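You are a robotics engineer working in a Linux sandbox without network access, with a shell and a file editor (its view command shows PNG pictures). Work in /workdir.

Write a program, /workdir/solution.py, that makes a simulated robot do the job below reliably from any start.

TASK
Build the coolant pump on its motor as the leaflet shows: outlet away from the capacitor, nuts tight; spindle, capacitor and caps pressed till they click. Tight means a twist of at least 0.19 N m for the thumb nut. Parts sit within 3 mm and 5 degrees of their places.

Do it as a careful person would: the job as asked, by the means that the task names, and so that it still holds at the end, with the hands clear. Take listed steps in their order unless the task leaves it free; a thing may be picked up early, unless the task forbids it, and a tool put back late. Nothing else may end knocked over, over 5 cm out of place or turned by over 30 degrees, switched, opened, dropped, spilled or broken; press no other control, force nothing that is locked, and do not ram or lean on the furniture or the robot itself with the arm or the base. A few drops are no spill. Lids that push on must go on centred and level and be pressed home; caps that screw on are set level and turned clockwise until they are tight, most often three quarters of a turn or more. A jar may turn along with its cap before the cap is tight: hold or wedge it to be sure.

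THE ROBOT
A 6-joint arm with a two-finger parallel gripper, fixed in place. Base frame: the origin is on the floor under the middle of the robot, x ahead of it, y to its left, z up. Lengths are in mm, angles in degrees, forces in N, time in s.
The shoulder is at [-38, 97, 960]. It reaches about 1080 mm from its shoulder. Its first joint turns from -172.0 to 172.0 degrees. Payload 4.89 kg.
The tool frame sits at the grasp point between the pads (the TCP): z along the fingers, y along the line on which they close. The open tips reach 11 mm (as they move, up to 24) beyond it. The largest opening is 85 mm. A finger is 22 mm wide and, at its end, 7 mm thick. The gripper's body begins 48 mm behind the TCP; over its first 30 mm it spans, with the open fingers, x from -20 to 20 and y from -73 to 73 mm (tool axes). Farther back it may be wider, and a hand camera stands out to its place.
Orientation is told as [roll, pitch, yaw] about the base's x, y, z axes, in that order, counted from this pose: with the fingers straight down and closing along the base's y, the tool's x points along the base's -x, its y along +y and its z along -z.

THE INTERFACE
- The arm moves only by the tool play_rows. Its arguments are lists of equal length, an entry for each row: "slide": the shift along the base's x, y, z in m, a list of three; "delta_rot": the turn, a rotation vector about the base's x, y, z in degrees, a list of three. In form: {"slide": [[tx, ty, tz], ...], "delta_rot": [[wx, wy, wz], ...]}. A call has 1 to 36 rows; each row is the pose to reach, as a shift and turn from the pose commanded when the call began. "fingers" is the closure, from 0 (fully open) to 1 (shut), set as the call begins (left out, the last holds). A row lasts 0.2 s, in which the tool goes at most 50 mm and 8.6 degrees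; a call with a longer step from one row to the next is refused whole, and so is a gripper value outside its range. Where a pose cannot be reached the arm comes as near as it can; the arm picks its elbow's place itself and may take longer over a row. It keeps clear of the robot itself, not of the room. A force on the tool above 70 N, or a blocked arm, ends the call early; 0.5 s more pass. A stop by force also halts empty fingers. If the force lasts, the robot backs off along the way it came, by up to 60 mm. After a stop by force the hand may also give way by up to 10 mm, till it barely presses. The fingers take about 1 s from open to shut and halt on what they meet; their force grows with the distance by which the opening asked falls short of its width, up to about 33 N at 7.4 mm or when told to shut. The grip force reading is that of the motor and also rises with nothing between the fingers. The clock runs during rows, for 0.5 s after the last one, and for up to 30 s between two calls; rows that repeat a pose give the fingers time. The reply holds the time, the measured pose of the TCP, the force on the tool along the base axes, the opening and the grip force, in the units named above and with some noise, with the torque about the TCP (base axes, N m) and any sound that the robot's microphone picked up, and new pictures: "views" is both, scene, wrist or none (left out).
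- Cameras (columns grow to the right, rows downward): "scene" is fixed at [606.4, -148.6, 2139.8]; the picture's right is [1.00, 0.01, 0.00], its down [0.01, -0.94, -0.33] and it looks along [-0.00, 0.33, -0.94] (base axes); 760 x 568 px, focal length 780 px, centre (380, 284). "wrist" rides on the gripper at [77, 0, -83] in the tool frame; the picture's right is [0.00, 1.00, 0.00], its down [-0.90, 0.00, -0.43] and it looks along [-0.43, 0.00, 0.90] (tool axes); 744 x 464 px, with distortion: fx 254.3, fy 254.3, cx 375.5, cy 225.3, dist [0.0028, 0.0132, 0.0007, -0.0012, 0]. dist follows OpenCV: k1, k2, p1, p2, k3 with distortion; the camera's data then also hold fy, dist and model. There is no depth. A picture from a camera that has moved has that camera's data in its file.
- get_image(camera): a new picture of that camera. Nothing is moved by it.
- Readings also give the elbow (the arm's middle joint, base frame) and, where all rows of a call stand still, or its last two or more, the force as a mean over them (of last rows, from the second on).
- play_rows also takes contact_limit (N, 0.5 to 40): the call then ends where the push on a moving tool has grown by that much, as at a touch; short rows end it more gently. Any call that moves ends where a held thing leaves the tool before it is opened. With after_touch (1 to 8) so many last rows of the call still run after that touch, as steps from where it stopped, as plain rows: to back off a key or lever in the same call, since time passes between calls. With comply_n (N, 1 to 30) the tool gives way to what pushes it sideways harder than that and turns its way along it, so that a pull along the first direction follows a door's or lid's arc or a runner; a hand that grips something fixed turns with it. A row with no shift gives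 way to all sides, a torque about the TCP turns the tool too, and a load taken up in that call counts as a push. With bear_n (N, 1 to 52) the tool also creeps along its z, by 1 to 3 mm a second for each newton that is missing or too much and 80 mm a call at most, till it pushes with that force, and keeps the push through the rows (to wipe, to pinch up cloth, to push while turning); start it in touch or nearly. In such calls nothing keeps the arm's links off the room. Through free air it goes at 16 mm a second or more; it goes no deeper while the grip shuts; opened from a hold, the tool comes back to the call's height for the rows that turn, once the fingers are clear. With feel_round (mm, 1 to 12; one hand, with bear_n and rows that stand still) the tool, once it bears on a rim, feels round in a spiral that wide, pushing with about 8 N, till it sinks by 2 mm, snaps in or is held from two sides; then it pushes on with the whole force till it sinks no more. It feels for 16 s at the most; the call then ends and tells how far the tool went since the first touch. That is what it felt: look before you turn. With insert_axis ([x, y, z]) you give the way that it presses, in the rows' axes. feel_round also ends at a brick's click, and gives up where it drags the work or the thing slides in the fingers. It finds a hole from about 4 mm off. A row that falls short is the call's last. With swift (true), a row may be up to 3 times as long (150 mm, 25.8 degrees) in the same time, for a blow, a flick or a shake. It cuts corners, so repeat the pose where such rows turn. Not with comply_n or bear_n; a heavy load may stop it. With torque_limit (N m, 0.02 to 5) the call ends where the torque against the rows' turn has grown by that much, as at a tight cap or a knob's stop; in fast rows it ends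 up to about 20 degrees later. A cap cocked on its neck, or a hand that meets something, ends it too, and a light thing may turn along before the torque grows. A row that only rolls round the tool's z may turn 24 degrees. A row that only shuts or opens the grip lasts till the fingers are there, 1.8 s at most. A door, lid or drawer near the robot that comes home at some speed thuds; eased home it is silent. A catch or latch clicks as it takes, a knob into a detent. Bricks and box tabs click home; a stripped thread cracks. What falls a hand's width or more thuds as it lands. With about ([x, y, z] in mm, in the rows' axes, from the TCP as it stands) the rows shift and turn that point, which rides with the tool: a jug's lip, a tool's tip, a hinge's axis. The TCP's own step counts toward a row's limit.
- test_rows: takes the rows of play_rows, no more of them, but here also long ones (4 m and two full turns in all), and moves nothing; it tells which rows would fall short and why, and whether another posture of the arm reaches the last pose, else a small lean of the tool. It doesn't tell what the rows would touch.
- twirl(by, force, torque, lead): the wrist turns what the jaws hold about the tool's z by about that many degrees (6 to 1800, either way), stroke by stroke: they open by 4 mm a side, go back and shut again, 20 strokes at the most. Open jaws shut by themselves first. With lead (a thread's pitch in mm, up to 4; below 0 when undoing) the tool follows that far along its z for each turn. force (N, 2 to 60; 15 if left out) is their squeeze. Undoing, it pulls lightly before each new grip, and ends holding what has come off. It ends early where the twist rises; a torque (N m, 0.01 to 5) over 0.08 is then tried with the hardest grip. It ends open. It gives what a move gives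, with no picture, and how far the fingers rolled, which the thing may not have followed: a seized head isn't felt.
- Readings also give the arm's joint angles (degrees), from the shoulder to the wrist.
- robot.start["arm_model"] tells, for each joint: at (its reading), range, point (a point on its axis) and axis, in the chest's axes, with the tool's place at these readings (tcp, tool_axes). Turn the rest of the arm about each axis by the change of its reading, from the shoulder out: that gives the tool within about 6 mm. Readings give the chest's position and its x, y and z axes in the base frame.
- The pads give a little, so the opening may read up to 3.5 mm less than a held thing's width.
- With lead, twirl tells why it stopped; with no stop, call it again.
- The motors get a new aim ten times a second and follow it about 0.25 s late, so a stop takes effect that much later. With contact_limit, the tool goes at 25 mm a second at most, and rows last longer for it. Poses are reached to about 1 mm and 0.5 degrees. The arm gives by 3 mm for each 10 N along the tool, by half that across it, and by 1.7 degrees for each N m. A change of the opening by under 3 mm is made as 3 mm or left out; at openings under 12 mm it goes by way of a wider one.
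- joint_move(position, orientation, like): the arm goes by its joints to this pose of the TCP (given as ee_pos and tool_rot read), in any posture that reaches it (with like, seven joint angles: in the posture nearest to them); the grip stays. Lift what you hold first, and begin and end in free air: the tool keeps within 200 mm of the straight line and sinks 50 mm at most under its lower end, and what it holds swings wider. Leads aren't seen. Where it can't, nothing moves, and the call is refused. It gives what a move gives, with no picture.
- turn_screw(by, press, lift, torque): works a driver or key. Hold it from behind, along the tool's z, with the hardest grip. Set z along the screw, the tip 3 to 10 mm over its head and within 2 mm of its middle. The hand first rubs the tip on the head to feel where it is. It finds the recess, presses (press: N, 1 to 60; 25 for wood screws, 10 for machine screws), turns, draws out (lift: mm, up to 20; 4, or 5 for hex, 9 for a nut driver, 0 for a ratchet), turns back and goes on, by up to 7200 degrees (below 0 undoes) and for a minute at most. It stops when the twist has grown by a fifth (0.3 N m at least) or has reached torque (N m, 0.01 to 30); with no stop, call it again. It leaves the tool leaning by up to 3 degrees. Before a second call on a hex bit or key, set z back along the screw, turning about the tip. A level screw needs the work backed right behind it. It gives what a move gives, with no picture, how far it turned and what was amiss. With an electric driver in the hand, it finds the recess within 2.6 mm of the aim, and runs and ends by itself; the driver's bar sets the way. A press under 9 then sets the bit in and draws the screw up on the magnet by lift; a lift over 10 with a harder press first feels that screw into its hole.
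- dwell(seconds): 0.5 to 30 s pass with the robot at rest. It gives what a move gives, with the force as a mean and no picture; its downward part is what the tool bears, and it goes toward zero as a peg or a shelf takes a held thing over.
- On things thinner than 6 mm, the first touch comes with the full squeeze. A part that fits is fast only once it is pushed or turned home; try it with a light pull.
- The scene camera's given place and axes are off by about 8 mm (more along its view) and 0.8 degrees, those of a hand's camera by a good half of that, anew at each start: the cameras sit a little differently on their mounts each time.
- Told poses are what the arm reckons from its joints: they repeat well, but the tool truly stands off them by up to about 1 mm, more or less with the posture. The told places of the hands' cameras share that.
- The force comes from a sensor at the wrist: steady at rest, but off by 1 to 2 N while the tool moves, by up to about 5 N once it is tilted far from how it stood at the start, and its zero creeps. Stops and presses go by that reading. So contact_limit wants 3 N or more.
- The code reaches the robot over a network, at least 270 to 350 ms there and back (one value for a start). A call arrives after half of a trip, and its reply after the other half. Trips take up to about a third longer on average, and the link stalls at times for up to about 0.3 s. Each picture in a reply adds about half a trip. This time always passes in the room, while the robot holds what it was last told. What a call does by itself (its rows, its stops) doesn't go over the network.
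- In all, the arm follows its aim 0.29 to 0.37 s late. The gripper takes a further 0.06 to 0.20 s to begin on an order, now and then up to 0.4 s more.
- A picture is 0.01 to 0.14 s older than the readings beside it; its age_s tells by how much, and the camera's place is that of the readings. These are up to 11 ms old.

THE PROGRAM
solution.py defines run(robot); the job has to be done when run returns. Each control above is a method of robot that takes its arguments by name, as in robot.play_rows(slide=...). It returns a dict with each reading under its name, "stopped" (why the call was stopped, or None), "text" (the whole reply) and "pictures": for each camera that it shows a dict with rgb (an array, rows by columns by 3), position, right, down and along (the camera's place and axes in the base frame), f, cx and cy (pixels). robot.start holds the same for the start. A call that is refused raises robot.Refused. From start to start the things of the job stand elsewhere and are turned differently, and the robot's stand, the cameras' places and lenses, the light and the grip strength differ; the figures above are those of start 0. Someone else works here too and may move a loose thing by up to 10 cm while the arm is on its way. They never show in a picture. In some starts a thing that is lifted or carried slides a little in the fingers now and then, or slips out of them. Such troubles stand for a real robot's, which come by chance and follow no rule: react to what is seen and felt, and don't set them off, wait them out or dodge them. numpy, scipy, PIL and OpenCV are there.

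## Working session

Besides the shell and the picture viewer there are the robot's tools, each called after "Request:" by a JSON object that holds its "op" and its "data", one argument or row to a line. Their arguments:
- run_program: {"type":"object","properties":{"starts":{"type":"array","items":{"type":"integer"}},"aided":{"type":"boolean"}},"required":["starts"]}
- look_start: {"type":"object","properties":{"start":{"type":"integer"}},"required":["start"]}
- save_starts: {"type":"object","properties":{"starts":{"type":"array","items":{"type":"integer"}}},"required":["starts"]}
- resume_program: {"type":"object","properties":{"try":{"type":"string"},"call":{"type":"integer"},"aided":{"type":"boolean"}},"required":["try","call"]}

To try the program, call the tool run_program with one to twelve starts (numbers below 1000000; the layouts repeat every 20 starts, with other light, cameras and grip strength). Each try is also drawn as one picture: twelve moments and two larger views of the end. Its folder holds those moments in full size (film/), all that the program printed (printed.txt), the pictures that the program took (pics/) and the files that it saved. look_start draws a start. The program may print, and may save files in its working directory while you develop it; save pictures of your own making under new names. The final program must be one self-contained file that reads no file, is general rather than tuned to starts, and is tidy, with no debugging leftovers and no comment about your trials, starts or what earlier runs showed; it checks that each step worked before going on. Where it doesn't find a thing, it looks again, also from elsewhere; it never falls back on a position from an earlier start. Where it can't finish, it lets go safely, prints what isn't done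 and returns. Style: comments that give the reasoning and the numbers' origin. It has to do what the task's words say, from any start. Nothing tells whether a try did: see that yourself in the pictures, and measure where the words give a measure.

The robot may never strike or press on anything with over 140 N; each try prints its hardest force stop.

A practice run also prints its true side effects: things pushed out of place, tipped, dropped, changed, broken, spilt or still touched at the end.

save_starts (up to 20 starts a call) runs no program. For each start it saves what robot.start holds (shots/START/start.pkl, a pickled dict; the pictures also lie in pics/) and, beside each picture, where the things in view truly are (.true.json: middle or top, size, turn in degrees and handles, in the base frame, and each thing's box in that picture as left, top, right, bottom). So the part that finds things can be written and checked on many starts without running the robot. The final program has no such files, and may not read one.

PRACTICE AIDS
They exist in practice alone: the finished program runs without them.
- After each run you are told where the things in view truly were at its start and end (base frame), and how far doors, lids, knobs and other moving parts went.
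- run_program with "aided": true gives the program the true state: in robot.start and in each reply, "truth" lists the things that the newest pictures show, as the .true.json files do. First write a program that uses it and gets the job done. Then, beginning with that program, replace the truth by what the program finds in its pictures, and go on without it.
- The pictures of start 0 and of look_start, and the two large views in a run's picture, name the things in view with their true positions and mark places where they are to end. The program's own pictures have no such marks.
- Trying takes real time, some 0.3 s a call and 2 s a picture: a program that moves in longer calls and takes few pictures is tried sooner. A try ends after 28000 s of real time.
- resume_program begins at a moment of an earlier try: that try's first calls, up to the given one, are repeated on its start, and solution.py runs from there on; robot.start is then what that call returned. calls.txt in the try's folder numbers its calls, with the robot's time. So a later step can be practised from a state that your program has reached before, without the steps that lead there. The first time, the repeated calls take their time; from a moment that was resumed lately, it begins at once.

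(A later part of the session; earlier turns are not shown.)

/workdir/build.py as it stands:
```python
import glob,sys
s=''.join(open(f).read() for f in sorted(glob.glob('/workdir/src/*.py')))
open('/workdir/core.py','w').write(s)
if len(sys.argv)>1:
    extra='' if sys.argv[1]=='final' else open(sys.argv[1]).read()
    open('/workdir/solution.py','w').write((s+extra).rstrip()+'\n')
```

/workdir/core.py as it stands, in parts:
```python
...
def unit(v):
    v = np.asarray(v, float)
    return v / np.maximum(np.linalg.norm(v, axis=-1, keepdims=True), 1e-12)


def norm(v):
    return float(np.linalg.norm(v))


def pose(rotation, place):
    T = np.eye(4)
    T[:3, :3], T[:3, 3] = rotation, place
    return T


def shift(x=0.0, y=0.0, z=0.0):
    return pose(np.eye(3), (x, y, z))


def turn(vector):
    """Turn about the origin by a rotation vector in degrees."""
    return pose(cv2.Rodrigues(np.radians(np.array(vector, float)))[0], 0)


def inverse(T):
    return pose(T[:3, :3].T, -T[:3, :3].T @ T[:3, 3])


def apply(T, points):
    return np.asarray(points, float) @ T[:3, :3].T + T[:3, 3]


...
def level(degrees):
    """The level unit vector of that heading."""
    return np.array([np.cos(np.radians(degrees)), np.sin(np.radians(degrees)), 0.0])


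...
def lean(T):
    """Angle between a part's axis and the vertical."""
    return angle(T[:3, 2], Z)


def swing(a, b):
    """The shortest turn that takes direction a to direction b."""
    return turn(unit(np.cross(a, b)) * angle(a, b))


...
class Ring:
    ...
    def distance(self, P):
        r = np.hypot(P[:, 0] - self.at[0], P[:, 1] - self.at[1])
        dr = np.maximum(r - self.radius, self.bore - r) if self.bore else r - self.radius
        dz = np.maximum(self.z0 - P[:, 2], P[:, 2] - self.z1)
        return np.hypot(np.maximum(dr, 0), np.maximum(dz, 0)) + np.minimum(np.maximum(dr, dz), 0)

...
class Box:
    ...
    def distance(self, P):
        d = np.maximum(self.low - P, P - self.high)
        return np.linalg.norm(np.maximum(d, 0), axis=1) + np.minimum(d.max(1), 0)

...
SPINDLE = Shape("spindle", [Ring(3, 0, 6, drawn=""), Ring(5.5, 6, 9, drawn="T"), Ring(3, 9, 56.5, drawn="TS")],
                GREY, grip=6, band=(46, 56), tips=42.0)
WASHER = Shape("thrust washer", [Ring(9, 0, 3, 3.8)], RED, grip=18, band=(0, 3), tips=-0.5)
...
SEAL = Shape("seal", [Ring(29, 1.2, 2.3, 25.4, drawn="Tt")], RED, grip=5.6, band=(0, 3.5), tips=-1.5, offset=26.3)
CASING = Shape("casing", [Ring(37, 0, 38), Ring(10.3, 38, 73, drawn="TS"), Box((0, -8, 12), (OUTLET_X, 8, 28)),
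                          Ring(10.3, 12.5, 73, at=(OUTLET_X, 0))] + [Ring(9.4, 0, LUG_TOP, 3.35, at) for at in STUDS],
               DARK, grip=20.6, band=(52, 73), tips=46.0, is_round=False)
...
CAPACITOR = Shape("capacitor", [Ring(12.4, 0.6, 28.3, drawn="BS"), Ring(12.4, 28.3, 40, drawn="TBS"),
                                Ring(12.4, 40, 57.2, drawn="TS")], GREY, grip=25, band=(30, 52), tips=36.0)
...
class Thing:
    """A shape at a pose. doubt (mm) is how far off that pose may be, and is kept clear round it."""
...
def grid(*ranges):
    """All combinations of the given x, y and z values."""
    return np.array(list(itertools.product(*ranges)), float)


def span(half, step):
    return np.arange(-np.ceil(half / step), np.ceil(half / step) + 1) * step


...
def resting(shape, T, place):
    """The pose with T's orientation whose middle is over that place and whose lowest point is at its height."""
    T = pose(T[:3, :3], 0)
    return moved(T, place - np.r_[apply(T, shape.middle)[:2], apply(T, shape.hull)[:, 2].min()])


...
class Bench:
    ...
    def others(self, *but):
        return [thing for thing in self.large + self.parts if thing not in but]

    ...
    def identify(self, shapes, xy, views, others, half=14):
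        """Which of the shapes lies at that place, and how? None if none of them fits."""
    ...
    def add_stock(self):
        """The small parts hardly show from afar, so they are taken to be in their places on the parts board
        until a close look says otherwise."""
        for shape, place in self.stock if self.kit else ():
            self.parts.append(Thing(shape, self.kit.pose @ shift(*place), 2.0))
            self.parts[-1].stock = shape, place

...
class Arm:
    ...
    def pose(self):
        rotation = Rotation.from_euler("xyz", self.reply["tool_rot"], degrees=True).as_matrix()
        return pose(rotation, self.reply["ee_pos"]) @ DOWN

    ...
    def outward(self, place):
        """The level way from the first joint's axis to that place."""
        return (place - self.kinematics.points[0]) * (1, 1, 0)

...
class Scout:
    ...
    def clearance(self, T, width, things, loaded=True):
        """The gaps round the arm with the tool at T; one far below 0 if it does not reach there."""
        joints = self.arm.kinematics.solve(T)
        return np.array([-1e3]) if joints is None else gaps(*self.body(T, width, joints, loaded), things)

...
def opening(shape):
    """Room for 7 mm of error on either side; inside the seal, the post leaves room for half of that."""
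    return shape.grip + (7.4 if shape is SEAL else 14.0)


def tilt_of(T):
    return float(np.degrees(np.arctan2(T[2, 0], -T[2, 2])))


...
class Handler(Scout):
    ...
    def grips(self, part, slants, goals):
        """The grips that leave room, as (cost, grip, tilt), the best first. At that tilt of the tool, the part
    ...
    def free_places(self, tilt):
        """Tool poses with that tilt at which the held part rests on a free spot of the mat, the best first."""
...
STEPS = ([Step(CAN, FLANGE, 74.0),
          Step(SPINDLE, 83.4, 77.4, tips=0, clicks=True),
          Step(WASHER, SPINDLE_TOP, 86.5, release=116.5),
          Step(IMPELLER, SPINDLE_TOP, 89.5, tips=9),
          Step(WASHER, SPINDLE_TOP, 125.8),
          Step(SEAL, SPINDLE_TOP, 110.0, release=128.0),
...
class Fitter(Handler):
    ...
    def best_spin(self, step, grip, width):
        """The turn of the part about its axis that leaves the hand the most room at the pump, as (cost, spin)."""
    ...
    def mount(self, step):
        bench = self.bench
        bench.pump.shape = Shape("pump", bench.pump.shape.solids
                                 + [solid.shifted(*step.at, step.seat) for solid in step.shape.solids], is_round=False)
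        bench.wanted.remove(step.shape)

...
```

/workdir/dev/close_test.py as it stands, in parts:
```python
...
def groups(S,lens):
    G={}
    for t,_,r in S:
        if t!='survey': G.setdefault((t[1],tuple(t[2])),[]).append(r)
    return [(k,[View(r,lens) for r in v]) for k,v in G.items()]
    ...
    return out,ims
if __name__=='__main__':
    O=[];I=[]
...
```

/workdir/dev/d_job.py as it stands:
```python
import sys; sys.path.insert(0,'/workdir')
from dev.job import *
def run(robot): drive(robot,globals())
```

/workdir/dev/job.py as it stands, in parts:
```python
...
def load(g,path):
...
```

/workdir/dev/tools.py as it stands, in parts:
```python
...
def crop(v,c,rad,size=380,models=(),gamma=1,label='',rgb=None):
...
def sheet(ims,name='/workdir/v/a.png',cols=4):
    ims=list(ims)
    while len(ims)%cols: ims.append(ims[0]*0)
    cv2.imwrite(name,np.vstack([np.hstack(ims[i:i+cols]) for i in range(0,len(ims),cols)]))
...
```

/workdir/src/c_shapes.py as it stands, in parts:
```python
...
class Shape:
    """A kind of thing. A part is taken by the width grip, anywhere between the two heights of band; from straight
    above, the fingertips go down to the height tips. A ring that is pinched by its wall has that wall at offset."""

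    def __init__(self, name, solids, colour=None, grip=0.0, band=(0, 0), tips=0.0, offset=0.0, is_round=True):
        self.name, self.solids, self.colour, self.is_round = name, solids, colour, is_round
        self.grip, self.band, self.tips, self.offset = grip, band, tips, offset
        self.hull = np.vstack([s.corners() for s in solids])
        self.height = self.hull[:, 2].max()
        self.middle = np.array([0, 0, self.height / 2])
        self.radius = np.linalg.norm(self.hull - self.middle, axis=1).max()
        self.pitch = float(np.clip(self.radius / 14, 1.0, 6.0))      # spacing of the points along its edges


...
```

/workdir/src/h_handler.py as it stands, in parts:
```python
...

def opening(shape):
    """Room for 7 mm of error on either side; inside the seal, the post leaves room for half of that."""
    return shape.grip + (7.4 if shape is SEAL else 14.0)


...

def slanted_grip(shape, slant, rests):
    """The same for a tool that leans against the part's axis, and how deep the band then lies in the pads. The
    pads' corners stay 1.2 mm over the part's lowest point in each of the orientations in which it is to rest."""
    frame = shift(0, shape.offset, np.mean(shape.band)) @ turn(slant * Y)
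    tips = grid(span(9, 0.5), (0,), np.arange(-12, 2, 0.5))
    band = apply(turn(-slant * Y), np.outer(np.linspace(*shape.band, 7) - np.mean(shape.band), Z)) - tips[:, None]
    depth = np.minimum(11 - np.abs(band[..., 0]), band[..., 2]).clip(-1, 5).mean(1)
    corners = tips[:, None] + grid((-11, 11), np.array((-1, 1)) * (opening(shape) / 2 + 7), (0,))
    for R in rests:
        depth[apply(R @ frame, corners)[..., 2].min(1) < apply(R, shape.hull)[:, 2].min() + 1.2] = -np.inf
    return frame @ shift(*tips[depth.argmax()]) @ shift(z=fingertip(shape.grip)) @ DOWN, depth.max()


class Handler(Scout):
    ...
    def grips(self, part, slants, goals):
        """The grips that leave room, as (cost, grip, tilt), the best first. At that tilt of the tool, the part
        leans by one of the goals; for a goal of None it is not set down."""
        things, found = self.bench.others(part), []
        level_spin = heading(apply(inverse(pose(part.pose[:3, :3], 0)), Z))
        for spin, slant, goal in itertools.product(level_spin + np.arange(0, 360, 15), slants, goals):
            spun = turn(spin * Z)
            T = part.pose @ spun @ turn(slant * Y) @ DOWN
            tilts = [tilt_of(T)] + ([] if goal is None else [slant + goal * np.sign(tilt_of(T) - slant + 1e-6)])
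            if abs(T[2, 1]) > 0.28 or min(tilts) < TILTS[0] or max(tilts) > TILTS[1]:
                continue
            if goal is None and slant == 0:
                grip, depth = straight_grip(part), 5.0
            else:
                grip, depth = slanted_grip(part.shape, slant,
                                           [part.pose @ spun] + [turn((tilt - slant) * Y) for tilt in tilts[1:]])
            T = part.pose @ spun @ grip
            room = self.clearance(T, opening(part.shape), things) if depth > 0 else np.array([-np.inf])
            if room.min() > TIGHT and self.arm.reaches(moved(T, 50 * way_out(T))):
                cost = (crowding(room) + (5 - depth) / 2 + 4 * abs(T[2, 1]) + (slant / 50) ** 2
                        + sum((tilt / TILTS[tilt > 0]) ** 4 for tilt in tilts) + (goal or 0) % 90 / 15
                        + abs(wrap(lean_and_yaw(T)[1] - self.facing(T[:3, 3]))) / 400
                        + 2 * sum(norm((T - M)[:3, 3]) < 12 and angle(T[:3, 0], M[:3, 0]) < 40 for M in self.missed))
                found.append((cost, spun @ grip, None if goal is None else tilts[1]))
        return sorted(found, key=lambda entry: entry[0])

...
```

```bash
cd /workdir; cat > dev/plan_test.py <<'E'
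from dev.close_test import *
import types
def g(n):
    cv2.setNumThreads(1)
    S,lens,V,b,th=load(n); out=[]
    f=Fitter(types.SimpleNamespace(start=pickle.load(open(f'shots/{n}/start.pkl','rb')))); f.bench=b; f.lens=lens
    b.wanted=[s.shape for s in STEPS]; b.add_stock()
    close={c:W for (name,c),W in groups(S,lens)}
    for t in th:
        sh=NAMES.get(t['name'])
        if sh is None or sh in (WASHER,SEAL,SPINDLE): continue
        c=tuple(t['centre']); p=None
        if c in close: p=b.identify([sh],np.array(c[:2])-(17.5*level(t['yaw'])[:2] if sh is CASING else 0),close[c],b.large,half=8)
        if p is None: p=Thing(sh,shift(*c)@turn(t['yaw']*Z)@shift(*-sh.middle)@shift(-17.5*(sh is CASING)),3.)
        b.parts.append(p)
    for step in STEPS:
        sh=step.shape; part=min([p for p in b.parts if p.shape is sh],key=lambda p:norm(p.middle-b.pump.middle)); d0=part.doubt; part.doubt=1.; t0=time.time(); txt=''
        for _ in range(4):
            direct=f.grips(part,span(55,5) if sh in (SPINDLE,CAPACITOR) else (0,),(None,))
            direct=[(c+f.best_spin(step,gr,opening(sh))[0],gr,c) for c,gr,_ in direct[:6]]
            if direct and min(d[0] for d in direct)<np.inf:
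                c,gr,c0=min(direct,key=lambda e:e[0]); gap=f.clearance(part.pose@gr,opening(sh),b.others(part)).min()
                txt+=f' direct cost {c0:.1f}+{c-c0:.1f} tilt {tilt_of(part.pose@gr):.0f} gap {gap:.1f}'; easy=_==0 and lean(part.pose)<1 and gap>(1.5 if not part.stock else -1); break
            easy=False
            for goals in ((0,12),(90,100),(180,)):
                found=f.grips(part,span(180,5),goals) if goals[0]<lean(part.pose)+45 else []
                if found: break
            else: txt+=' NO GRIP'; break
            c,gr,tilt=found[0]; f.held=Thing(sh,inverse(gr)); b.parts.remove(part); pl=f.free_places(tilt); f.held=None
            txt+=f' [lean {lean(part.pose):.0f} cost {c:.1f} tilt {tilt_of(part.pose@gr):.0f}->{tilt:.0f} places {len(pl)}]'
            if not pl: txt+=' NO PLACE'; b.parts.append(part); break
            T=pl[0]@inverse(gr); L=lean(T); goal=round(L/90)*90
            T=resting(sh,swing(T[:3,2],unit(T[:3,2]*(1,1,0)) if goal==90 else Z)@T,np.r_[apply(T,sh.middle)[:2],740]); part=Thing(sh,T,1.); b.parts.append(part)
        if not easy: out.append(f'{n} {sh.name} r={norm(f.arm.outward(part.middle)):.0f}{txt} {time.time()-t0:.1f}s')
        b.parts.remove(part); f.mount(step)
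    return out
if __name__=='__main__':
    with mp.Pool(2) as P:
        for o in P.imap(g,[int(a) for a in sys.argv[1:]] or ALL): print('\n'.join(o),flush=True)
E
time python3 -m dev.plan_test
```

```text
multiprocessing.pool.RemoteTraceback: 
"""
Traceback (most recent call last):
  File "/workdir/dev/plan_test.py", line 26, in g
    found=f.grips(part,span(180,5),goals) if goals[0]<lean(part.pose)+45 else []
          ~~~~~~~^^^^^^^^^^^^^^^^^^^^^^^^
  File "/workdir/core.py", line 1381, in grips
    + sum((tilt / TILTS[tilt > 0]) ** 4 for tilt in tilts) + (goal or 0) % 90 / 15
      ~~~^^^^^^^^^^^^^^^^^^^^^^^^^^^^^^^^^^^^^^^^^^^^^^^^^
  File "/workdir/core.py", line 1381, in <genexpr>
    + sum((tilt / TILTS[tilt > 0]) ** 4 for tilt in tilts) + (goal or 0) % 90 / 15
                  ~~~~~^^^^^^^^^^
TypeError: tuple indices must be integers or slices, not numpy.bool
"""

The above exception was the direct cause of the following exception:

Traceback (most recent call last):
  File "/workdir/dev/plan_test.py", line 39, in <module>
    for o in P.imap(g,[int(a) for a in sys.argv[1:]] or ALL): print('\n'.join(o),flush=True)
             ~~~~~~^^^^^^^^^^^^^^^^^^^^^^^^^^^^^^^^^^^^^^^^^
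TypeError: tuple indices must be integers or slices, not numpy.bool

real	0m11.427s
user	0m21.860s
sys	0m0.562s
```

```bash
cd /workdir; sed -i 's/sum((tilt \/ TILTS\[tilt > 0\]) \*\* 4 for tilt in tilts)/sum(max(tilt \/ most for most in TILTS) ** 4 for tilt in tilts)/' src/h_handler.py; python3 build.py dev/d_job.py; time python3 -m dev.plan_test
```

```text
0 thumb nut r=649 [lean 89 cost 4.6 tilt -24->53 places 72] direct cost 0.2+0.0 tilt -0 gap 7.3 1.1s
0 port cap r=760 direct cost 1.1+0.1 tilt 32 gap 3.4 0.6s
0 capacitor r=568 direct cost 2.9+0.1 tilt 45 gap 2.3 0.6s
1 casing r=459 direct cost 0.4+0.0 tilt 10 gap 45.6 0.1s
1 port cap r=585 [lean 180 cost 9.4 tilt 55->-35 places 86] [lean 90 cost 3.8 tilt 50->-28 places 90] direct cost 0.4+0.1 tilt 0 gap 4.5 2.6s
1 capacitor r=606 [lean 89 cost 13.1 tilt 36->35 places 89] direct cost 3.1+0.0 tilt 50 gap 2.3 2.3s
2 capacitor r=624 direct cost 3.0+0.2 tilt 49 gap 1.9 0.6s
3 thumb nut r=585 [lean 55 cost 2.8 tilt -5->50 places 79] direct cost 0.2+0.0 tilt -0 gap 7.3 1.5s
3 thumb nut r=585 [lean 55 cost 2.4 tilt 30->-25 places 82] direct cost 0.2+0.0 tilt 0 gap 7.3 1.3s
3 capacitor r=675 direct cost 2.6+0.0 tilt 39 gap 6.7 0.6s
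4 casing r=741 direct cost 0.1+0.1 tilt 9 gap 46.2 0.1s
4 port cap r=590 [lean 180 cost 9.8 tilt 55->-35 places 87] [lean 90 cost 3.8 tilt 50->-28 places 88] direct cost 0.4+0.1 tilt -0 gap 4.5 2.9s
4 capacitor r=767 NO GRIP 1.3s
5 magnet can r=580 [lean 70 cost 1.1 tilt 45->-25 places 89] direct cost 0.0+0.5 tilt 0 gap 34.7 1.2s
5 port cap r=645 direct cost 1.1+0.1 tilt 27 gap 2.9 0.6s
5 capacitor r=580 [lean 89 cost 3.9 tilt -14->-15 places 84] direct cost 3.2+0.2 tilt 35 gap 2.3 2.1s
6 port cap r=621 direct cost 1.3+0.1 tilt -32 gap 2.9 0.6s
6 capacitor r=762 NO GRIP 1.3s
7 thumb nut r=562 [lean 180 cost 10.0 tilt 55->-25 places 86] [lean 90 cost 6.2 tilt -20->58 places 74] direct cost 0.2+0.0 tilt -0 gap 7.3 2.4s
7 capacitor r=774 direct cost 3.4+0.2 tilt 36 gap 2.2 0.5s
8 impeller r=577 [lean 73 cost 1.2 tilt 48->-25 places 88] direct cost 0.0+0.4 tilt -0 gap 29.0 1.2s
8 casing r=760 direct cost 0.1+0.2 tilt 8 gap 46.9 0.1s
8 thumb nut r=696 direct cost 0.7+0.0 tilt -1 gap 5.2 0.7s
8 port cap r=640 direct cost 0.9+0.1 tilt 31 gap 4.9 0.6s
8 capacitor r=756 NO GRIP 1.1s
9 magnet can r=485 [lean 69 cost 4.8 tilt 18->-38 places 84] direct cost 0.0+0.9 tilt -0 gap 34.7 1.2s
9 port cap r=681 direct cost 1.3+0.1 tilt -25 gap 2.2 0.6s
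9 capacitor r=856 direct cost 4.8+0.0 tilt 34 gap -0.5 0.7s
10 capacitor r=895 direct cost 2.8+0.2 tilt 53 gap 1.6 0.7s
11 capacitor r=586 direct cost 3.7+0.2 tilt 45 gap 2.0 0.7s
13 casing r=631 direct cost 0.1+0.2 tilt 9 gap 47.9 0.1s
13 capacitor r=576 [lean 91 cost 8.7 tilt -26->53 places 83] direct cost 0.0+0.2 tilt 0 gap 36.7 2.1s
14 thumb nut r=518 direct cost 1.8+0.1 tilt 53 gap 2.5 0.1s
14 port cap r=578 [lean 30 cost 2.3 tilt 5->-25 places 88] direct cost 0.4+0.1 tilt 0 gap 4.5 2.4s
14 port cap r=675 direct cost 3.8+0.1 tilt 22 gap -0.7 0.1s
14 capacitor r=568 direct cost 2.8+0.3 tilt 53 gap 2.1 0.7s
15 thumb nut r=673 direct cost 0.4+0.0 tilt 8 gap 5.7 0.7s
15 capacitor r=694 direct cost 3.9+0.0 tilt 34 gap 0.7 0.7s
16 magnet can r=713 [lean 0 cost 0.0 tilt 0->0 places 92] direct cost 0.0+0.4 tilt 0 gap 34.7 4.6s
16 capacitor r=713 [lean 89 cost 10.8 tilt -19->58 places 69] direct cost 0.0+0.1 tilt -0 gap 36.7 2.1s
17 capacitor r=637 direct cost 3.0+0.1 tilt 36 gap 2.9 0.6s
18 capacitor r=648 direct cost 3.4+0.0 tilt 39 gap 1.2 0.7s
19 capacitor r=654 direct cost 2.9+0.2 tilt 45 gap 2.7 0.7s
real	2m27.837s
user	4m48.549s
sys	0m1.894s
```

```bash
cd /workdir; cat > t0.py <<'E'
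from dev.close_test import *
import types
ims=[]
for n in (4,6,8,1,16,5):
    S,lens,V,b,th=load(n)
    f=Fitter(types.SimpleNamespace(start=pickle.load(open(f'shots/{n}/start.pkl','rb')))); f.bench=b; f.lens=lens
    c,W=[(c,W) for (name,c),W in groups(S,lens) if name=='capacitor'][0]
    p=b.identify([CAPACITOR],np.array(c[:2]),W,b.large,half=8); b.parts=[p]
    print(n,c,p.pose[:3,2],[(t.shape.name,round(t.distance([p.middle])[0])) for t in b.large],'leaf frame',apply(inverse(b.leaflet.pose),p.middle),apply(inverse(b.leaflet.pose),p.middle+p.pose[:3,2]*10)-apply(inverse(b.leaflet.pose),p.middle))
    ims.append(crop(W[0],p.middle,130,330,[(p.shape.solids,p.pose)],label=n))
sheet(ims,cols=3)
E
python3 t0.py
```

```text
4 (368.0, 702.0, 752.0) [ 1.  -0.1  0. ] [('motor', 153), ('leaflet', 20), ('parts board', 45), ('second board', 429)] leaf frame [-219.4  -24.1   12.6] [8.9 4.5 0.2]
6 (497.0, 624.0, 762.0) [-0.3  0.9 -0. ] [('motor', 108), ('leaflet', 126), ('parts board', 12), ('second board', 330)] leaf frame [-185.6 -129.6   23. ] [-8.4  5.4 -0. ]
8 (531.0, 591.0, 752.0) [-0.8 -0.5  0. ] [('motor', 41), ('leaflet', 59), ('parts board', 24), ('second board', 333)] leaf frame [-37.1 -63.4  12.2] [-1.3 -9.9  0. ]
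1 (408.0, 624.0, 752.0) [ 0.8 -0.7  0. ] [('motor', 127), ('leaflet', 63), ('parts board', 30), ('second board', 376)] leaf frame [-232.9  -66.5   12.3] [ 9.9 -1.   0.2]
16 (371.0, 459.0, 752.0) [0.8 0.6 0. ] [('motor', 63), ('leaflet', 403), ('parts board', 85), ('second board', 252)] leaf frame [  13.  -407.7   12.3] [ 0.1 10.   0.1]
5 (482.0, 523.0, 752.0) [-0.6 -0.8  0. ] [('motor', 105), ('leaflet', 107), ('parts board', 66), ('second board', 283)] leaf frame [-138.6 -111.1   12.2] [  0.5 -10.    0.2]
```

View /workdir/v/a.png

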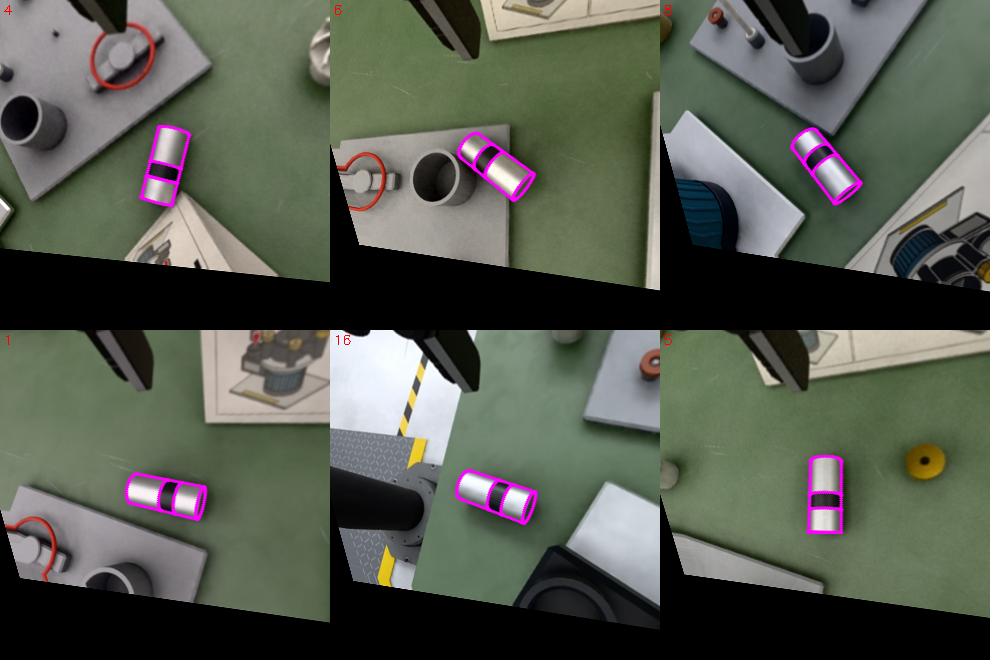

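```bash
cd /workdir; python3 - <<'E'
p='src/h_handler.py'; s=open(p).read()
s=s.replace('''    """Room for 7 mm of error on either side; inside the seal, the post leaves room for half of that."""
    return shape.grip + (7.4 if shape is SEAL else 14.0)''','''    """A part's place is known to about 1.5 mm; this leaves 3.7 mm on either side."""
    return shape.grip + 7.4''')
s=s.replace("def slanted_grip(shape, slant, rests):","def slanted_grip(shape, band, slant, rests):")
s=s.replace("frame = shift(0, shape.offset, np.mean(shape.band)) @ turn(slant * Y)","frame = shift(0, shape.offset, np.mean(band)) @ turn(slant * Y)")
s=s.replace('''    band = apply(turn(-slant * Y), np.outer(np.linspace(*shape.band, 7) - np.mean(shape.band), Z)) - tips[:, None]
    depth = np.minimum(11 - np.abs(band[..., 0]), band[..., 2]).clip(-1, 5).mean(1)''','''    line = apply(turn(-slant * Y), np.outer(np.linspace(*band, 7) - np.mean(band), Z)) - tips[:, None]
    depth = np.minimum(11 - np.abs(line[..., 0]), line[..., 2]).clip(-1, 5).mean(1)''')
s=s.replace('''    tips = grid(span(9, 0.5), (0,), np.arange(-12, 2, 0.5))
''','''    tips = TIP_PLACES
''')
s=s.replace('''

def opening(''','''TIP_PLACES = grid(span(9, 0.5), (0,), np.arange(-12, 2, 0.5))


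def opening(''',1)
s=s.replace('''        for spin, slant, goal in itertools.product(level_spin + np.arange(0, 360, 15), slants, goals):''','''        bands = part.shape.bands[:1 if None in goals else None]
        for spin, slant, goal, band in itertools.product(level_spin + np.arange(0, 360, 12), slants, goals, bands):''')
s=s.replace("abs(T[2, 1]) > 0.28","abs(T[2, 1]) > 0.42")
s=s.replace("slanted_grip(part.shape, slant,","slanted_grip(part.shape, band, slant,")
open(p,'w').write(s)
p='src/c_shapes.py'; s=open(p).read()
s=s.replace("band=(0, 0)","bands=()").replace("self.grip, self.band, self.tips, self.offset = grip, band, tips, offset","self.grip, self.bands, self.tips, self.offset = grip, bands, tips, offset")
import re
s=re.sub(r"band=\(([\d., ]+)\)",r"bands=[(\1)]",s)
s=s.replace("bands=[(30, 52)], tips=36.0)","tips=36.0,\n                  bands=[(32, 52), (18, 38), (3, 20)])")
s=s.replace("anywhere between the two heights of band; from straight","between the two heights of one of its bands; from straight")
open(p,'w').write(s)
E
python3 build.py dev/d_job.py; time python3 -m dev.plan_test 4 6 8 1 5 9 14 16 | grep -E "capac|cap"
```

```text
4 port cap r=590 [lean 180 cost 9.7 tilt 55->-35 places 87] [lean 90 cost 3.9 tilt 50->-28 places 88] direct cost 0.5+0.3 tilt 0 gap 3.6 3.7s
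4 capacitor r=612 [lean 89 cost 5.5 tilt -6->-5 places 90] direct cost 3.0+0.0 tilt 50 gap 1.7 6.0s
6 port cap r=621 direct cost 1.5+0.3 tilt -32 gap 2.0 0.8s
6 capacitor r=548 [lean 90 cost 6.1 tilt -20->58 places 58] direct cost 0.0+0.0 tilt 0 gap 35.9 4.0s
8 port cap r=640 direct cost 1.1+0.3 tilt 31 gap 3.9 0.7s
8 capacitor r=577 [lean 90 cost 6.3 tilt -35->55 places 78] direct cost 0.0+0.0 tilt 0 gap 35.9 3.4s
1 port cap r=585 [lean 180 cost 9.4 tilt 55->-35 places 86] [lean 90 cost 3.9 tilt 50->-28 places 90] direct cost 0.5+0.3 tilt 0 gap 3.6 3.4s
1 capacitor r=715 direct cost 5.6+0.0 tilt 34 gap -1.2 0.5s
5 port cap r=645 direct cost 1.3+0.3 tilt 27 gap 2.1 0.7s
5 capacitor r=580 [lean 89 cost 8.5 tilt -19->58 places 69] direct cost 0.0+0.0 tilt -0 gap 35.9 3.1s
9 port cap r=681 direct cost 1.5+0.3 tilt -25 gap 1.3 0.7s
9 capacitor r=856 direct cost 4.3+0.0 tilt 34 gap 0.6 0.7s
14 port cap r=578 [lean 30 cost 2.4 tilt 5->-25 places 88] direct cost 0.5+0.3 tilt 0 gap 3.6 3.7s
14 port cap r=578 [lean 26 cost 1.5 tilt 6->-20 places 90] direct cost 0.5+0.3 tilt -0 gap 3.6 4.1s
14 capacitor r=568 direct cost 2.8+0.3 tilt 53 gap 1.7 0.6s
16 capacitor r=713 [lean 89 cost 7.2 tilt -19->58 places 68] direct cost 0.0+0.1 tilt -0 gap 35.9 2.8s
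real	1m26.838s
user	2m46.238s
sys	0m1.023s
```

Request:
{"op": "run_program", "data": {
  "starts": [0,2,3,5],
  "aided": true
}}

```text
start 0: the program ran to its end; ended at 395 s after 95 calls; force stops 0; side effects: none; picture: runs/024_start0/film.png
truly, at the start (base frame, mm): pump motor middle [582.0, 394.0, 816.0], turned -45.0 degrees; magnet can middle [450.0, 734.0, 760.0], turned -134.0 degrees; thrust washer middle [371.0, 475.0, 761.0], turned -38.0 degrees; magnet impeller middle [521.0, 524.0, 758.0], turned -145.0 degrees; thrust washer middle [323.0, 512.0, 761.0], turned -38.0 degrees; casing seal middle [371.0, 646.0, 762.0], turned -38.0 degrees; pump casing middle [927.0, 164.0, 787.0], turned 47.0 degrees; ceramic spindle middle [407.0, 522.0, 782.0], turned -38.0 degrees; thumb nut middle [804.0, 344.0, 752.0], turned -142.0 degrees; thumb nut middle [453.0, 264.0, 747.0], turned -2.0 degrees; thumb nut middle [694.0, 33.0, 747.0], turned -13.0 degrees; thumb nut middle [734.0, 430.0, 747.0], turned 30.0 degrees; port cap middle [818.0, 49.0, 754.0], turned -108.0 degrees; port cap middle [605.0, 236.0, 748.0], turned -39.0 degrees; motor capacitor middle [193.0, 552.0, 752.0], turned -81.0 degrees; parts board middle [369.0, 571.0, 761.0], turned -38.0 degrees
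truly, at the end (base frame, mm): pump motor middle [582.0, 394.0, 816.0], turned -45.0 degrees; magnet can middle [594.0, 382.0, 834.0], turned -149.0 degrees; thrust washer middle [595.0, 382.0, 829.0], turned -20.0 degrees; magnet impeller middle [595.0, 383.0, 880.0], turned -101.0 degrees; thrust washer middle [323.0, 512.0, 761.0], turned -38.0 degrees; casing seal middle [371.0, 646.0, 762.0], turned -38.0 degrees; pump casing middle [927.0, 164.0, 787.0], turned 47.0 degrees; thumb nut middle [804.0, 344.0, 752.0], turned -142.0 degrees; thumb nut middle [453.0, 264.0, 747.0], turned -2.0 degrees; thumb nut middle [694.0, 33.0, 747.0], turned -13.0 degrees; thumb nut middle [734.0, 430.0, 747.0], turned 30.0 degrees; port cap middle [818.0, 49.0, 754.0], turned -108.0 degrees; port cap middle [605.0, 236.0, 748.0], turned -39.0 degrees; motor capacitor middle [193.0, 552.0, 752.0], turned -81.0 degrees; leaflet middle [905.0, 504.0, 873.0], turned -33.0 degrees; parts board middle [805.0, 188.0, 748.0], turned -53.0 degrees
step 3 Trouble('the pump is not where it was')
t 394.4 real 407 in calls 331 pics 47

start 2: the program ran to its end; ended at 360 s after 95 calls; force stops 0; side effects: none; picture: runs/024_start2/film.png
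truly, at the start (base frame, mm): pump motor middle [330.0, 437.0, 816.0], turned 168.0 degrees; magnet can middle [544.0, 518.0, 760.0], turned 140.0 degrees; thrust washer middle [221.0, 609.0, 761.0], turned -42.0 degrees; magnet impeller middle [432.0, 671.0, 758.0], turned -167.0 degrees; thrust washer middle [177.0, 649.0, 761.0], turned -42.0 degrees; casing seal middle [234.0, 779.0, 762.0], turned -42.0 degrees; pump casing middle [655.0, 335.0, 787.0], turned -61.0 degrees; ceramic spindle middle [261.0, 653.0, 782.0], turned -42.0 degrees; thumb nut middle [598.0, 266.0, 757.0], turned -115.0 degrees; thumb nut middle [535.0, 211.0, 757.0], turned 104.0 degrees; thumb nut middle [659.0, 192.0, 757.0], turned 21.0 degrees; thumb nut middle [452.0, 566.0, 747.0], turned -31.0 degrees; port cap middle [617.0, 154.0, 758.0], turned -141.0 degrees; port cap middle [382.0, 279.0, 748.0], turned -39.0 degrees; motor capacitor middle [100.0, 622.0, 752.0], turned -82.0 degrees; parts board middle [227.0, 705.0, 761.0], turned -42.0 degrees
truly, at the end (base frame, mm): pump motor middle [330.0, 437.0, 816.0], turned 168.0 degrees; magnet can middle [313.0, 441.0, 834.0], turned 158.0 degrees; thrust washer middle [314.0, 441.0, 829.0], turned -16.0 degrees; magnet impeller middle [314.0, 441.0, 880.0], turned -164.0 degrees; thrust washer middle [177.0, 649.0, 761.0], turned -42.0 degrees; casing seal middle [234.0, 779.0, 762.0], turned -42.0 degrees; pump casing middle [655.0, 335.0, 787.0], turned -61.0 degrees; ceramic spindle middle [313.0, 441.0, 846.0], turned -18.0 degrees; thumb nut middle [598.0, 266.0, 757.0], turned -115.0 degrees; thumb nut middle [535.0, 211.0, 757.0], turned 104.0 degrees; thumb nut middle [659.0, 192.0, 757.0], turned 21.0 degrees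; thumb nut middle [452.0, 566.0, 747.0], turned -31.0 degrees; port cap middle [617.0, 154.0, 758.0], turned -141.0 degrees; port cap middle [382.0, 279.0, 748.0], turned -39.0 degrees; motor capacitor middle [100.0, 622.0, 752.0], turned -82.0 degrees; parts board middle [227.0, 705.0, 761.0], turned -42.0 degrees
step 3 Trouble('the pump is not where it was')
t 359.5 real 388 in calls 322 pics 46

start 3: the program ran to its end; ended at 416 s after 105 calls; force stops 0; side effects: none; picture: runs/024_start3/film.png
truly, at the start (base frame, mm): pump motor middle [485.0, 357.0, 816.0], turned 50.0 degrees; magnet can middle [216.0, 535.0, 760.0], turned 147.0 degrees; thrust washer middle [324.0, 593.0, 761.0], turned -35.0 degrees; magnet impeller middle [616.0, 566.0, 758.0], turned 103.0 degrees; thrust washer middle [275.0, 627.0, 761.0], turned -35.0 degrees; casing seal middle [317.0, 763.0, 762.0], turned -35.0 degrees; pump casing middle [762.0, 368.0, 787.0], turned -139.0 degrees; ceramic spindle middle [359.0, 641.0, 782.0], turned -35.0 degrees; thumb nut middle [860.0, 345.0, 752.0], turned -137.0 degrees; thumb nut middle [400.0, 457.0, 747.0], turned 166.0 degrees; thumb nut middle [618.0, 173.0, 747.0], turned -3.0 degrees; thumb nut middle [850.0, 225.0, 751.0], turned -125.0 degrees; port cap middle [565.0, 202.0, 748.0], turned -136.0 degrees; port cap middle [614.0, 480.0, 748.0], turned 150.0 degrees; motor capacitor middle [188.0, 662.0, 762.0], turned -172.0 degrees; parts board middle [740.0, 284.0, 748.0], turned -47.0 degrees
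truly, at the end (base frame, mm): pump motor middle [485.0, 357.0, 816.0], turned 50.0 degrees; magnet can middle [495.0, 371.0, 834.0], turned 107.0 degrees; magnet impeller middle [495.0, 371.0, 848.0], turned 91.0 degrees; thrust washer middle [232.0, 587.0, 741.0], turned 120.0 degrees; casing seal middle [317.0, 763.0, 762.0], turned -35.0 degrees; pump casing middle [762.0, 368.0, 787.0], turned -139.0 degrees; thumb nut middle [860.0, 345.0, 752.0], turned -137.0 degrees; thumb nut middle [400.0, 457.0, 747.0], turned 166.0 degrees; thumb nut middle [618.0, 173.0, 747.0], turned -3.0 degrees; port cap middle [565.0, 202.0, 748.0], turned -136.0 degrees; motor capacitor middle [188.0, 662.0, 762.0], turned -126.0 degrees; parts board middle [318.0, 688.0, 761.0], turned -35.0 degrees; stock carton middle [445.0, 1040.0, 770.0], turned -42.0 degrees
step 4 Trouble('the thrust washer has been moved')
t 415.9 real 435 in calls 372 pics 50

start 5: the program ran to its end; ended at 470 s after 121 calls; force stops 0; side effects: none; picture: runs/024_start5/film.png
truly, at the start (base frame, mm): pump motor middle [433.0, 307.0, 816.0], turned 46.0 degrees; magnet can middle [113.0, 450.0, 763.0], turned -180.0 degrees; thrust washer middle [273.0, 383.0, 761.0], turned -50.0 degrees; magnet impeller middle [351.0, 661.0, 758.0], turned -62.0 degrees; thrust washer middle [235.0, 429.0, 761.0], turned -50.0 degrees; casing seal middle [310.0, 550.0, 762.0], turned -50.0 degrees; pump casing middle [725.0, 231.0, 787.0], turned -165.0 degrees; ceramic spindle middle [319.0, 422.0, 782.0], turned -50.0 degrees; thumb nut middle [654.0, -53.0, 747.0], turned 141.0 degrees; thumb nut middle [553.0, 497.0, 747.0], turned -77.0 degrees; thumb nut middle [777.0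, 128.0, 757.0], turned 32.0 degrees; thumb nut middle [593.0, 378.0, 747.0], turned 100.0 degrees; port cap middle [705.0, 14.0, 754.0], turned -11.0 degrees; port cap middle [488.0, 185.0, 748.0], turned 114.0 degrees; motor capacitor middle [482.0, 523.0, 752.0], turned 150.0 degrees; parts board middle [679.0, 160.0, 748.0], turned -44.0 degrees
truly, at the end (base frame, mm): pump motor middle [433.0, 307.0, 816.0], turned 46.0 degrees; magnet can middle [440.0, 324.0, 855.0], turned -62.0 degrees; magnet impeller middle [432.0, 331.0, 866.0], turned -109.0 degrees; thrust washer middle [235.0, 429.0, 761.0], turned -50.0 degrees; casing seal middle [310.0, 550.0, 762.0], turned -50.0 degrees; pump casing middle [725.0, 231.0, 787.0], turned -165.0 degrees; ceramic spindle middle [433.0, 330.0, 864.0], turned -68.0 degrees; thumb nut middle [654.0, -53.0, 747.0], turned 141.0 degrees; thumb nut middle [553.0, 497.0, 747.0], turned -77.0 degrees; thumb nut middle [777.0, 128.0, 757.0], turned 32.0 degrees; thumb nut middle [593.0, 378.0, 747.0], turned 100.0 degrees; port cap middle [705.0, 14.0, 754.0], turned -11.0 degrees; port cap middle [488.0, 185.0, 748.0], turned 114.0 degrees; motor capacitor middle [482.0, 523.0, 752.0], turned 150.0 degrees; parts board middle [292.0, 477.0, 761.0], turned -50.0 degrees; leaflet middle [721.0, 593.0, 873.0], turned -40.0 degrees
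step 4 Trouble('the part slipped out of the fingers')
t 470.3 real 463 in calls 397 pics 53
```

```bash
cd /workdir; cat runs/024_start0/log.txt | cut -c1-260
```

```text
[9 41] pump d [-1.2 -1.4  0. ] -1.50 sh 0.32
[15 72] survey [('thrust', 370, 474), ('thrust', 323, 511), ('spindl', 407, 522), ('seal', 370, 645), ('someth', 576, 985), ('someth', 954, 164), ('someth', 1196, 307), ('impell', 1140, 65), ('magnet', 450, 734), ('someth', 799, 873), ('impell', 521, 524), ('p
[15 72] == state 0 call 15 real 111
[19 121] inspect magnet can -> magnet can at [449.4 734.4 760.2] err [-0.6  0.4  0.2] lean 0/0 sh 0.56 ev 343
[25 140] hold d [-0.3  0.2  0.4] [0. 0. 0.] sh 0.50 w 57.00 at [449.4 734.3 803.6] err [ 0.4  0.3 -0.4] lean 0/0
[25 140] picked tilt 0.00 slant 0.00 width 57.00
[26 146] hold d [-0.1  0.   0.2] [ 0.  -0.1  0. ] sh 0.53 w 57.00 at [594.4 382.6 932.3] err [ 0.4  0.6 -0.7] lean 0/0
[26 146] pump d [ 0.2  0.1 -0. ] -0.01 sh 0.53
[28 151] hold d [-0.1  0.   0.1] [ 0. -0.  0.] sh 0.51 w 57.00 at [594.6 382.6 874.3] err [ 0.6  0.6 -0.7] lean 0/0
[28 151] pump d [-0.1 -0.2  0. ] 0.05 sh 0.54
[30 158] touch True 73.41 [0.3 0.6 2. ]
[32 163] == state 1 call 32 real 185
[36 180] inspect spindle -> spindle at [407.1 522.3 782.1] err [0.1 0.3 0.1] lean 0/0 sh 0.50 ev 45
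[42 199] hold d [-0.3  0.2 -0. ] [ 0.   0.1 -0. ] sh 0.49 w 5.90 at [407.1 522.5 827. ] err [ 0.1  0.5 -0. ] lean 0/0
[42 199] picked tilt 0.00 slant 0.00 width 5.90
[43 203] hold d [0.1 0.1 0.1] [ 0.  -0.3  0. ] sh 0.38 w 5.90 at [594.1 382.5 940.8] err [ 0.1  0.5 -0.2] lean 0/0
[43 203] pump d [-0.3  0.1 -0. ] -0.33 sh 0.50
[44 208] hold d [-0.2  0.  -0. ] [ 0.  -0.5  0. ] sh 0.64 w 5.90 at [593.5 382.7 861.8] err [-0.5  0.7 -0.2] lean 0/0
[44 208] pump d [ 0.1  0.1 -0. ] 0.01 sh 0.51
[46 212] touch True 84.91 [-0.3  0.4  0.1]
[47 217] felt 77.51 [-0.3  0.3  7.7] stopped in row 3: it sank and bears again, or is held from two sides; the commanded pose is now the measured one 1  of: [190.0, -150.0]
the tool went since the first touch: [-0.6, -0.2, -5.8]
chest position: [-0.0, 0.1, 960.0]
chest axes: [[1.0, 0.0, 0.0], [0.0, 1.0, 0.0], [0.0, 0.0, 1.0]]
heard: snap
stopped in row 3: it sank and bears again, or is held from two sides; the commanded pose is now the measured one
[50 223] == state 2 call 50 real 251
[54 243] inspect thrust washer -> thrust washer at [370.7 475.4 761.2] err [-0.3  0.4  0.2] lean 0/0 sh 0.73 ev 110
[62 267] hold d [-0.2  0.1  0.2] [ 0.   0.6 -0. ] sh 0.58 w 17.10 at [370.5 475.6 806.1] err [ 0.5  0.6 -0.9] lean 1/0
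[62 267] picked tilt 0.00 slant 0.00 width 17.10
[63 272] hold d [-0.1  0.1  0.2] [ 0.   0.5 -0. ] sh 0.59 w 17.10 at [593.7 382.4 915.9] err [ 0.7  0.4 -0.1] lean 1/0
[63 272] pump d [-0.3 -0.3 -0. ] 0.15 sh 0.48
[65 276] hold d [-0.1  0.   0.1] [0.  0.4 0. ] sh 0.62 w 17.10 at [594.2 382.  886.1] err [ 1.2  1.  -0.9] lean 0/1
[65 276] pump d [0.4 0.3 0. ] -0.06 sh 0.52
[67 282] touch False 114.96 [-0.7  0.1 -0.4]
[69 287] == state 3 call 69 real 311
[73 305] inspect impeller -> None
[77 328] inspect impeller -> impeller at [587.6 545.3 757.9] err [-0.4  0.3 -0.1] lean 0/0 sh 0.74 ev 161
[84 353] hold d [-0.6  0.1 -0.1] [ 0.  -0.1  0. ] sh 0.62 w 41.60 at [588.  545.2 802.8] err [-0.   0.2 -0.2] lean 0/0
[84 353] picked tilt -0.00 slant 0.00 width 41.60
[85 358] hold d [-0.1  0.1  0.1] [ 0. -0.  0.] sh 0.42 w 41.60 at [594.  382.4 932.9] err [ 0.   0.4 -0.1] lean 0/0
[85 358] pump d [-0.6 -0.3 -0. ] -0.12 sh 0.50
[87 362] hold d [0.1 0.  0.1] [ 0.   0.2 -0. ] sh 0.52 w 41.60 at [593.7 382.4 902.4] err [0.7 0.4 0.4] lean 0/0
[87 362] pump d [ 0.4  0.  -0. ] 0.19 sh 0.52
[89 366] touch True 129.31 [-0.4  1.1 -0.8]
[90 384] felt 121.61 [-0.7  0.5  6.5] None 1  [23.7, 27.7, 0.0, 90.3, 118.1, 89.7, -18.9]
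elbow: [238.0, 85.9, 1336.1]
joints allow a turn about the tool's z of: [190.0, -150.0]
the tool went since the first touch: [1.1, 0.7, -6.0]
chest position: [-0.2, -0.0, 960.0]
chest axes: [[1.0, 0.0, 0.0002], [0.0, 1.0, 0.0001], [-0.0002, -0.0001, 1.0]]
[95 394] Traceback (most recent call last):
  File "/workdir/dev/job.py", line 85, in drive
    rec.tag=str(k); f.do(g['STEPS'][k]); checkpoint(k+1)
                    ~~~~^^^^^^^^^^^^^^^
  File "solution.py", line 1627, in do
    self.press(step)
    ~~~~~~~~~~^^^^^^
  File "solution.py", line 1605, in press
    spin = self.hover(step, lambda: grip, step.tips, step.entry)
  File "solution.py", line 1565, in hover
    bench.follow_pump([view])
    ~~~~~~~~~~~~~~~~~^^^^^^^^
  File "/workdir/dev/job.py", line 63, in follow
    b=f.bench.pump.pose; fp(*a,**k); p=f.bench.pump
                         ~~^^^^^^^^
  File "solution.py", line 759, in follow_pump
    raise Trouble("the pump is not where it was")
<run_path>.Trouble: the pump is not where it was
```

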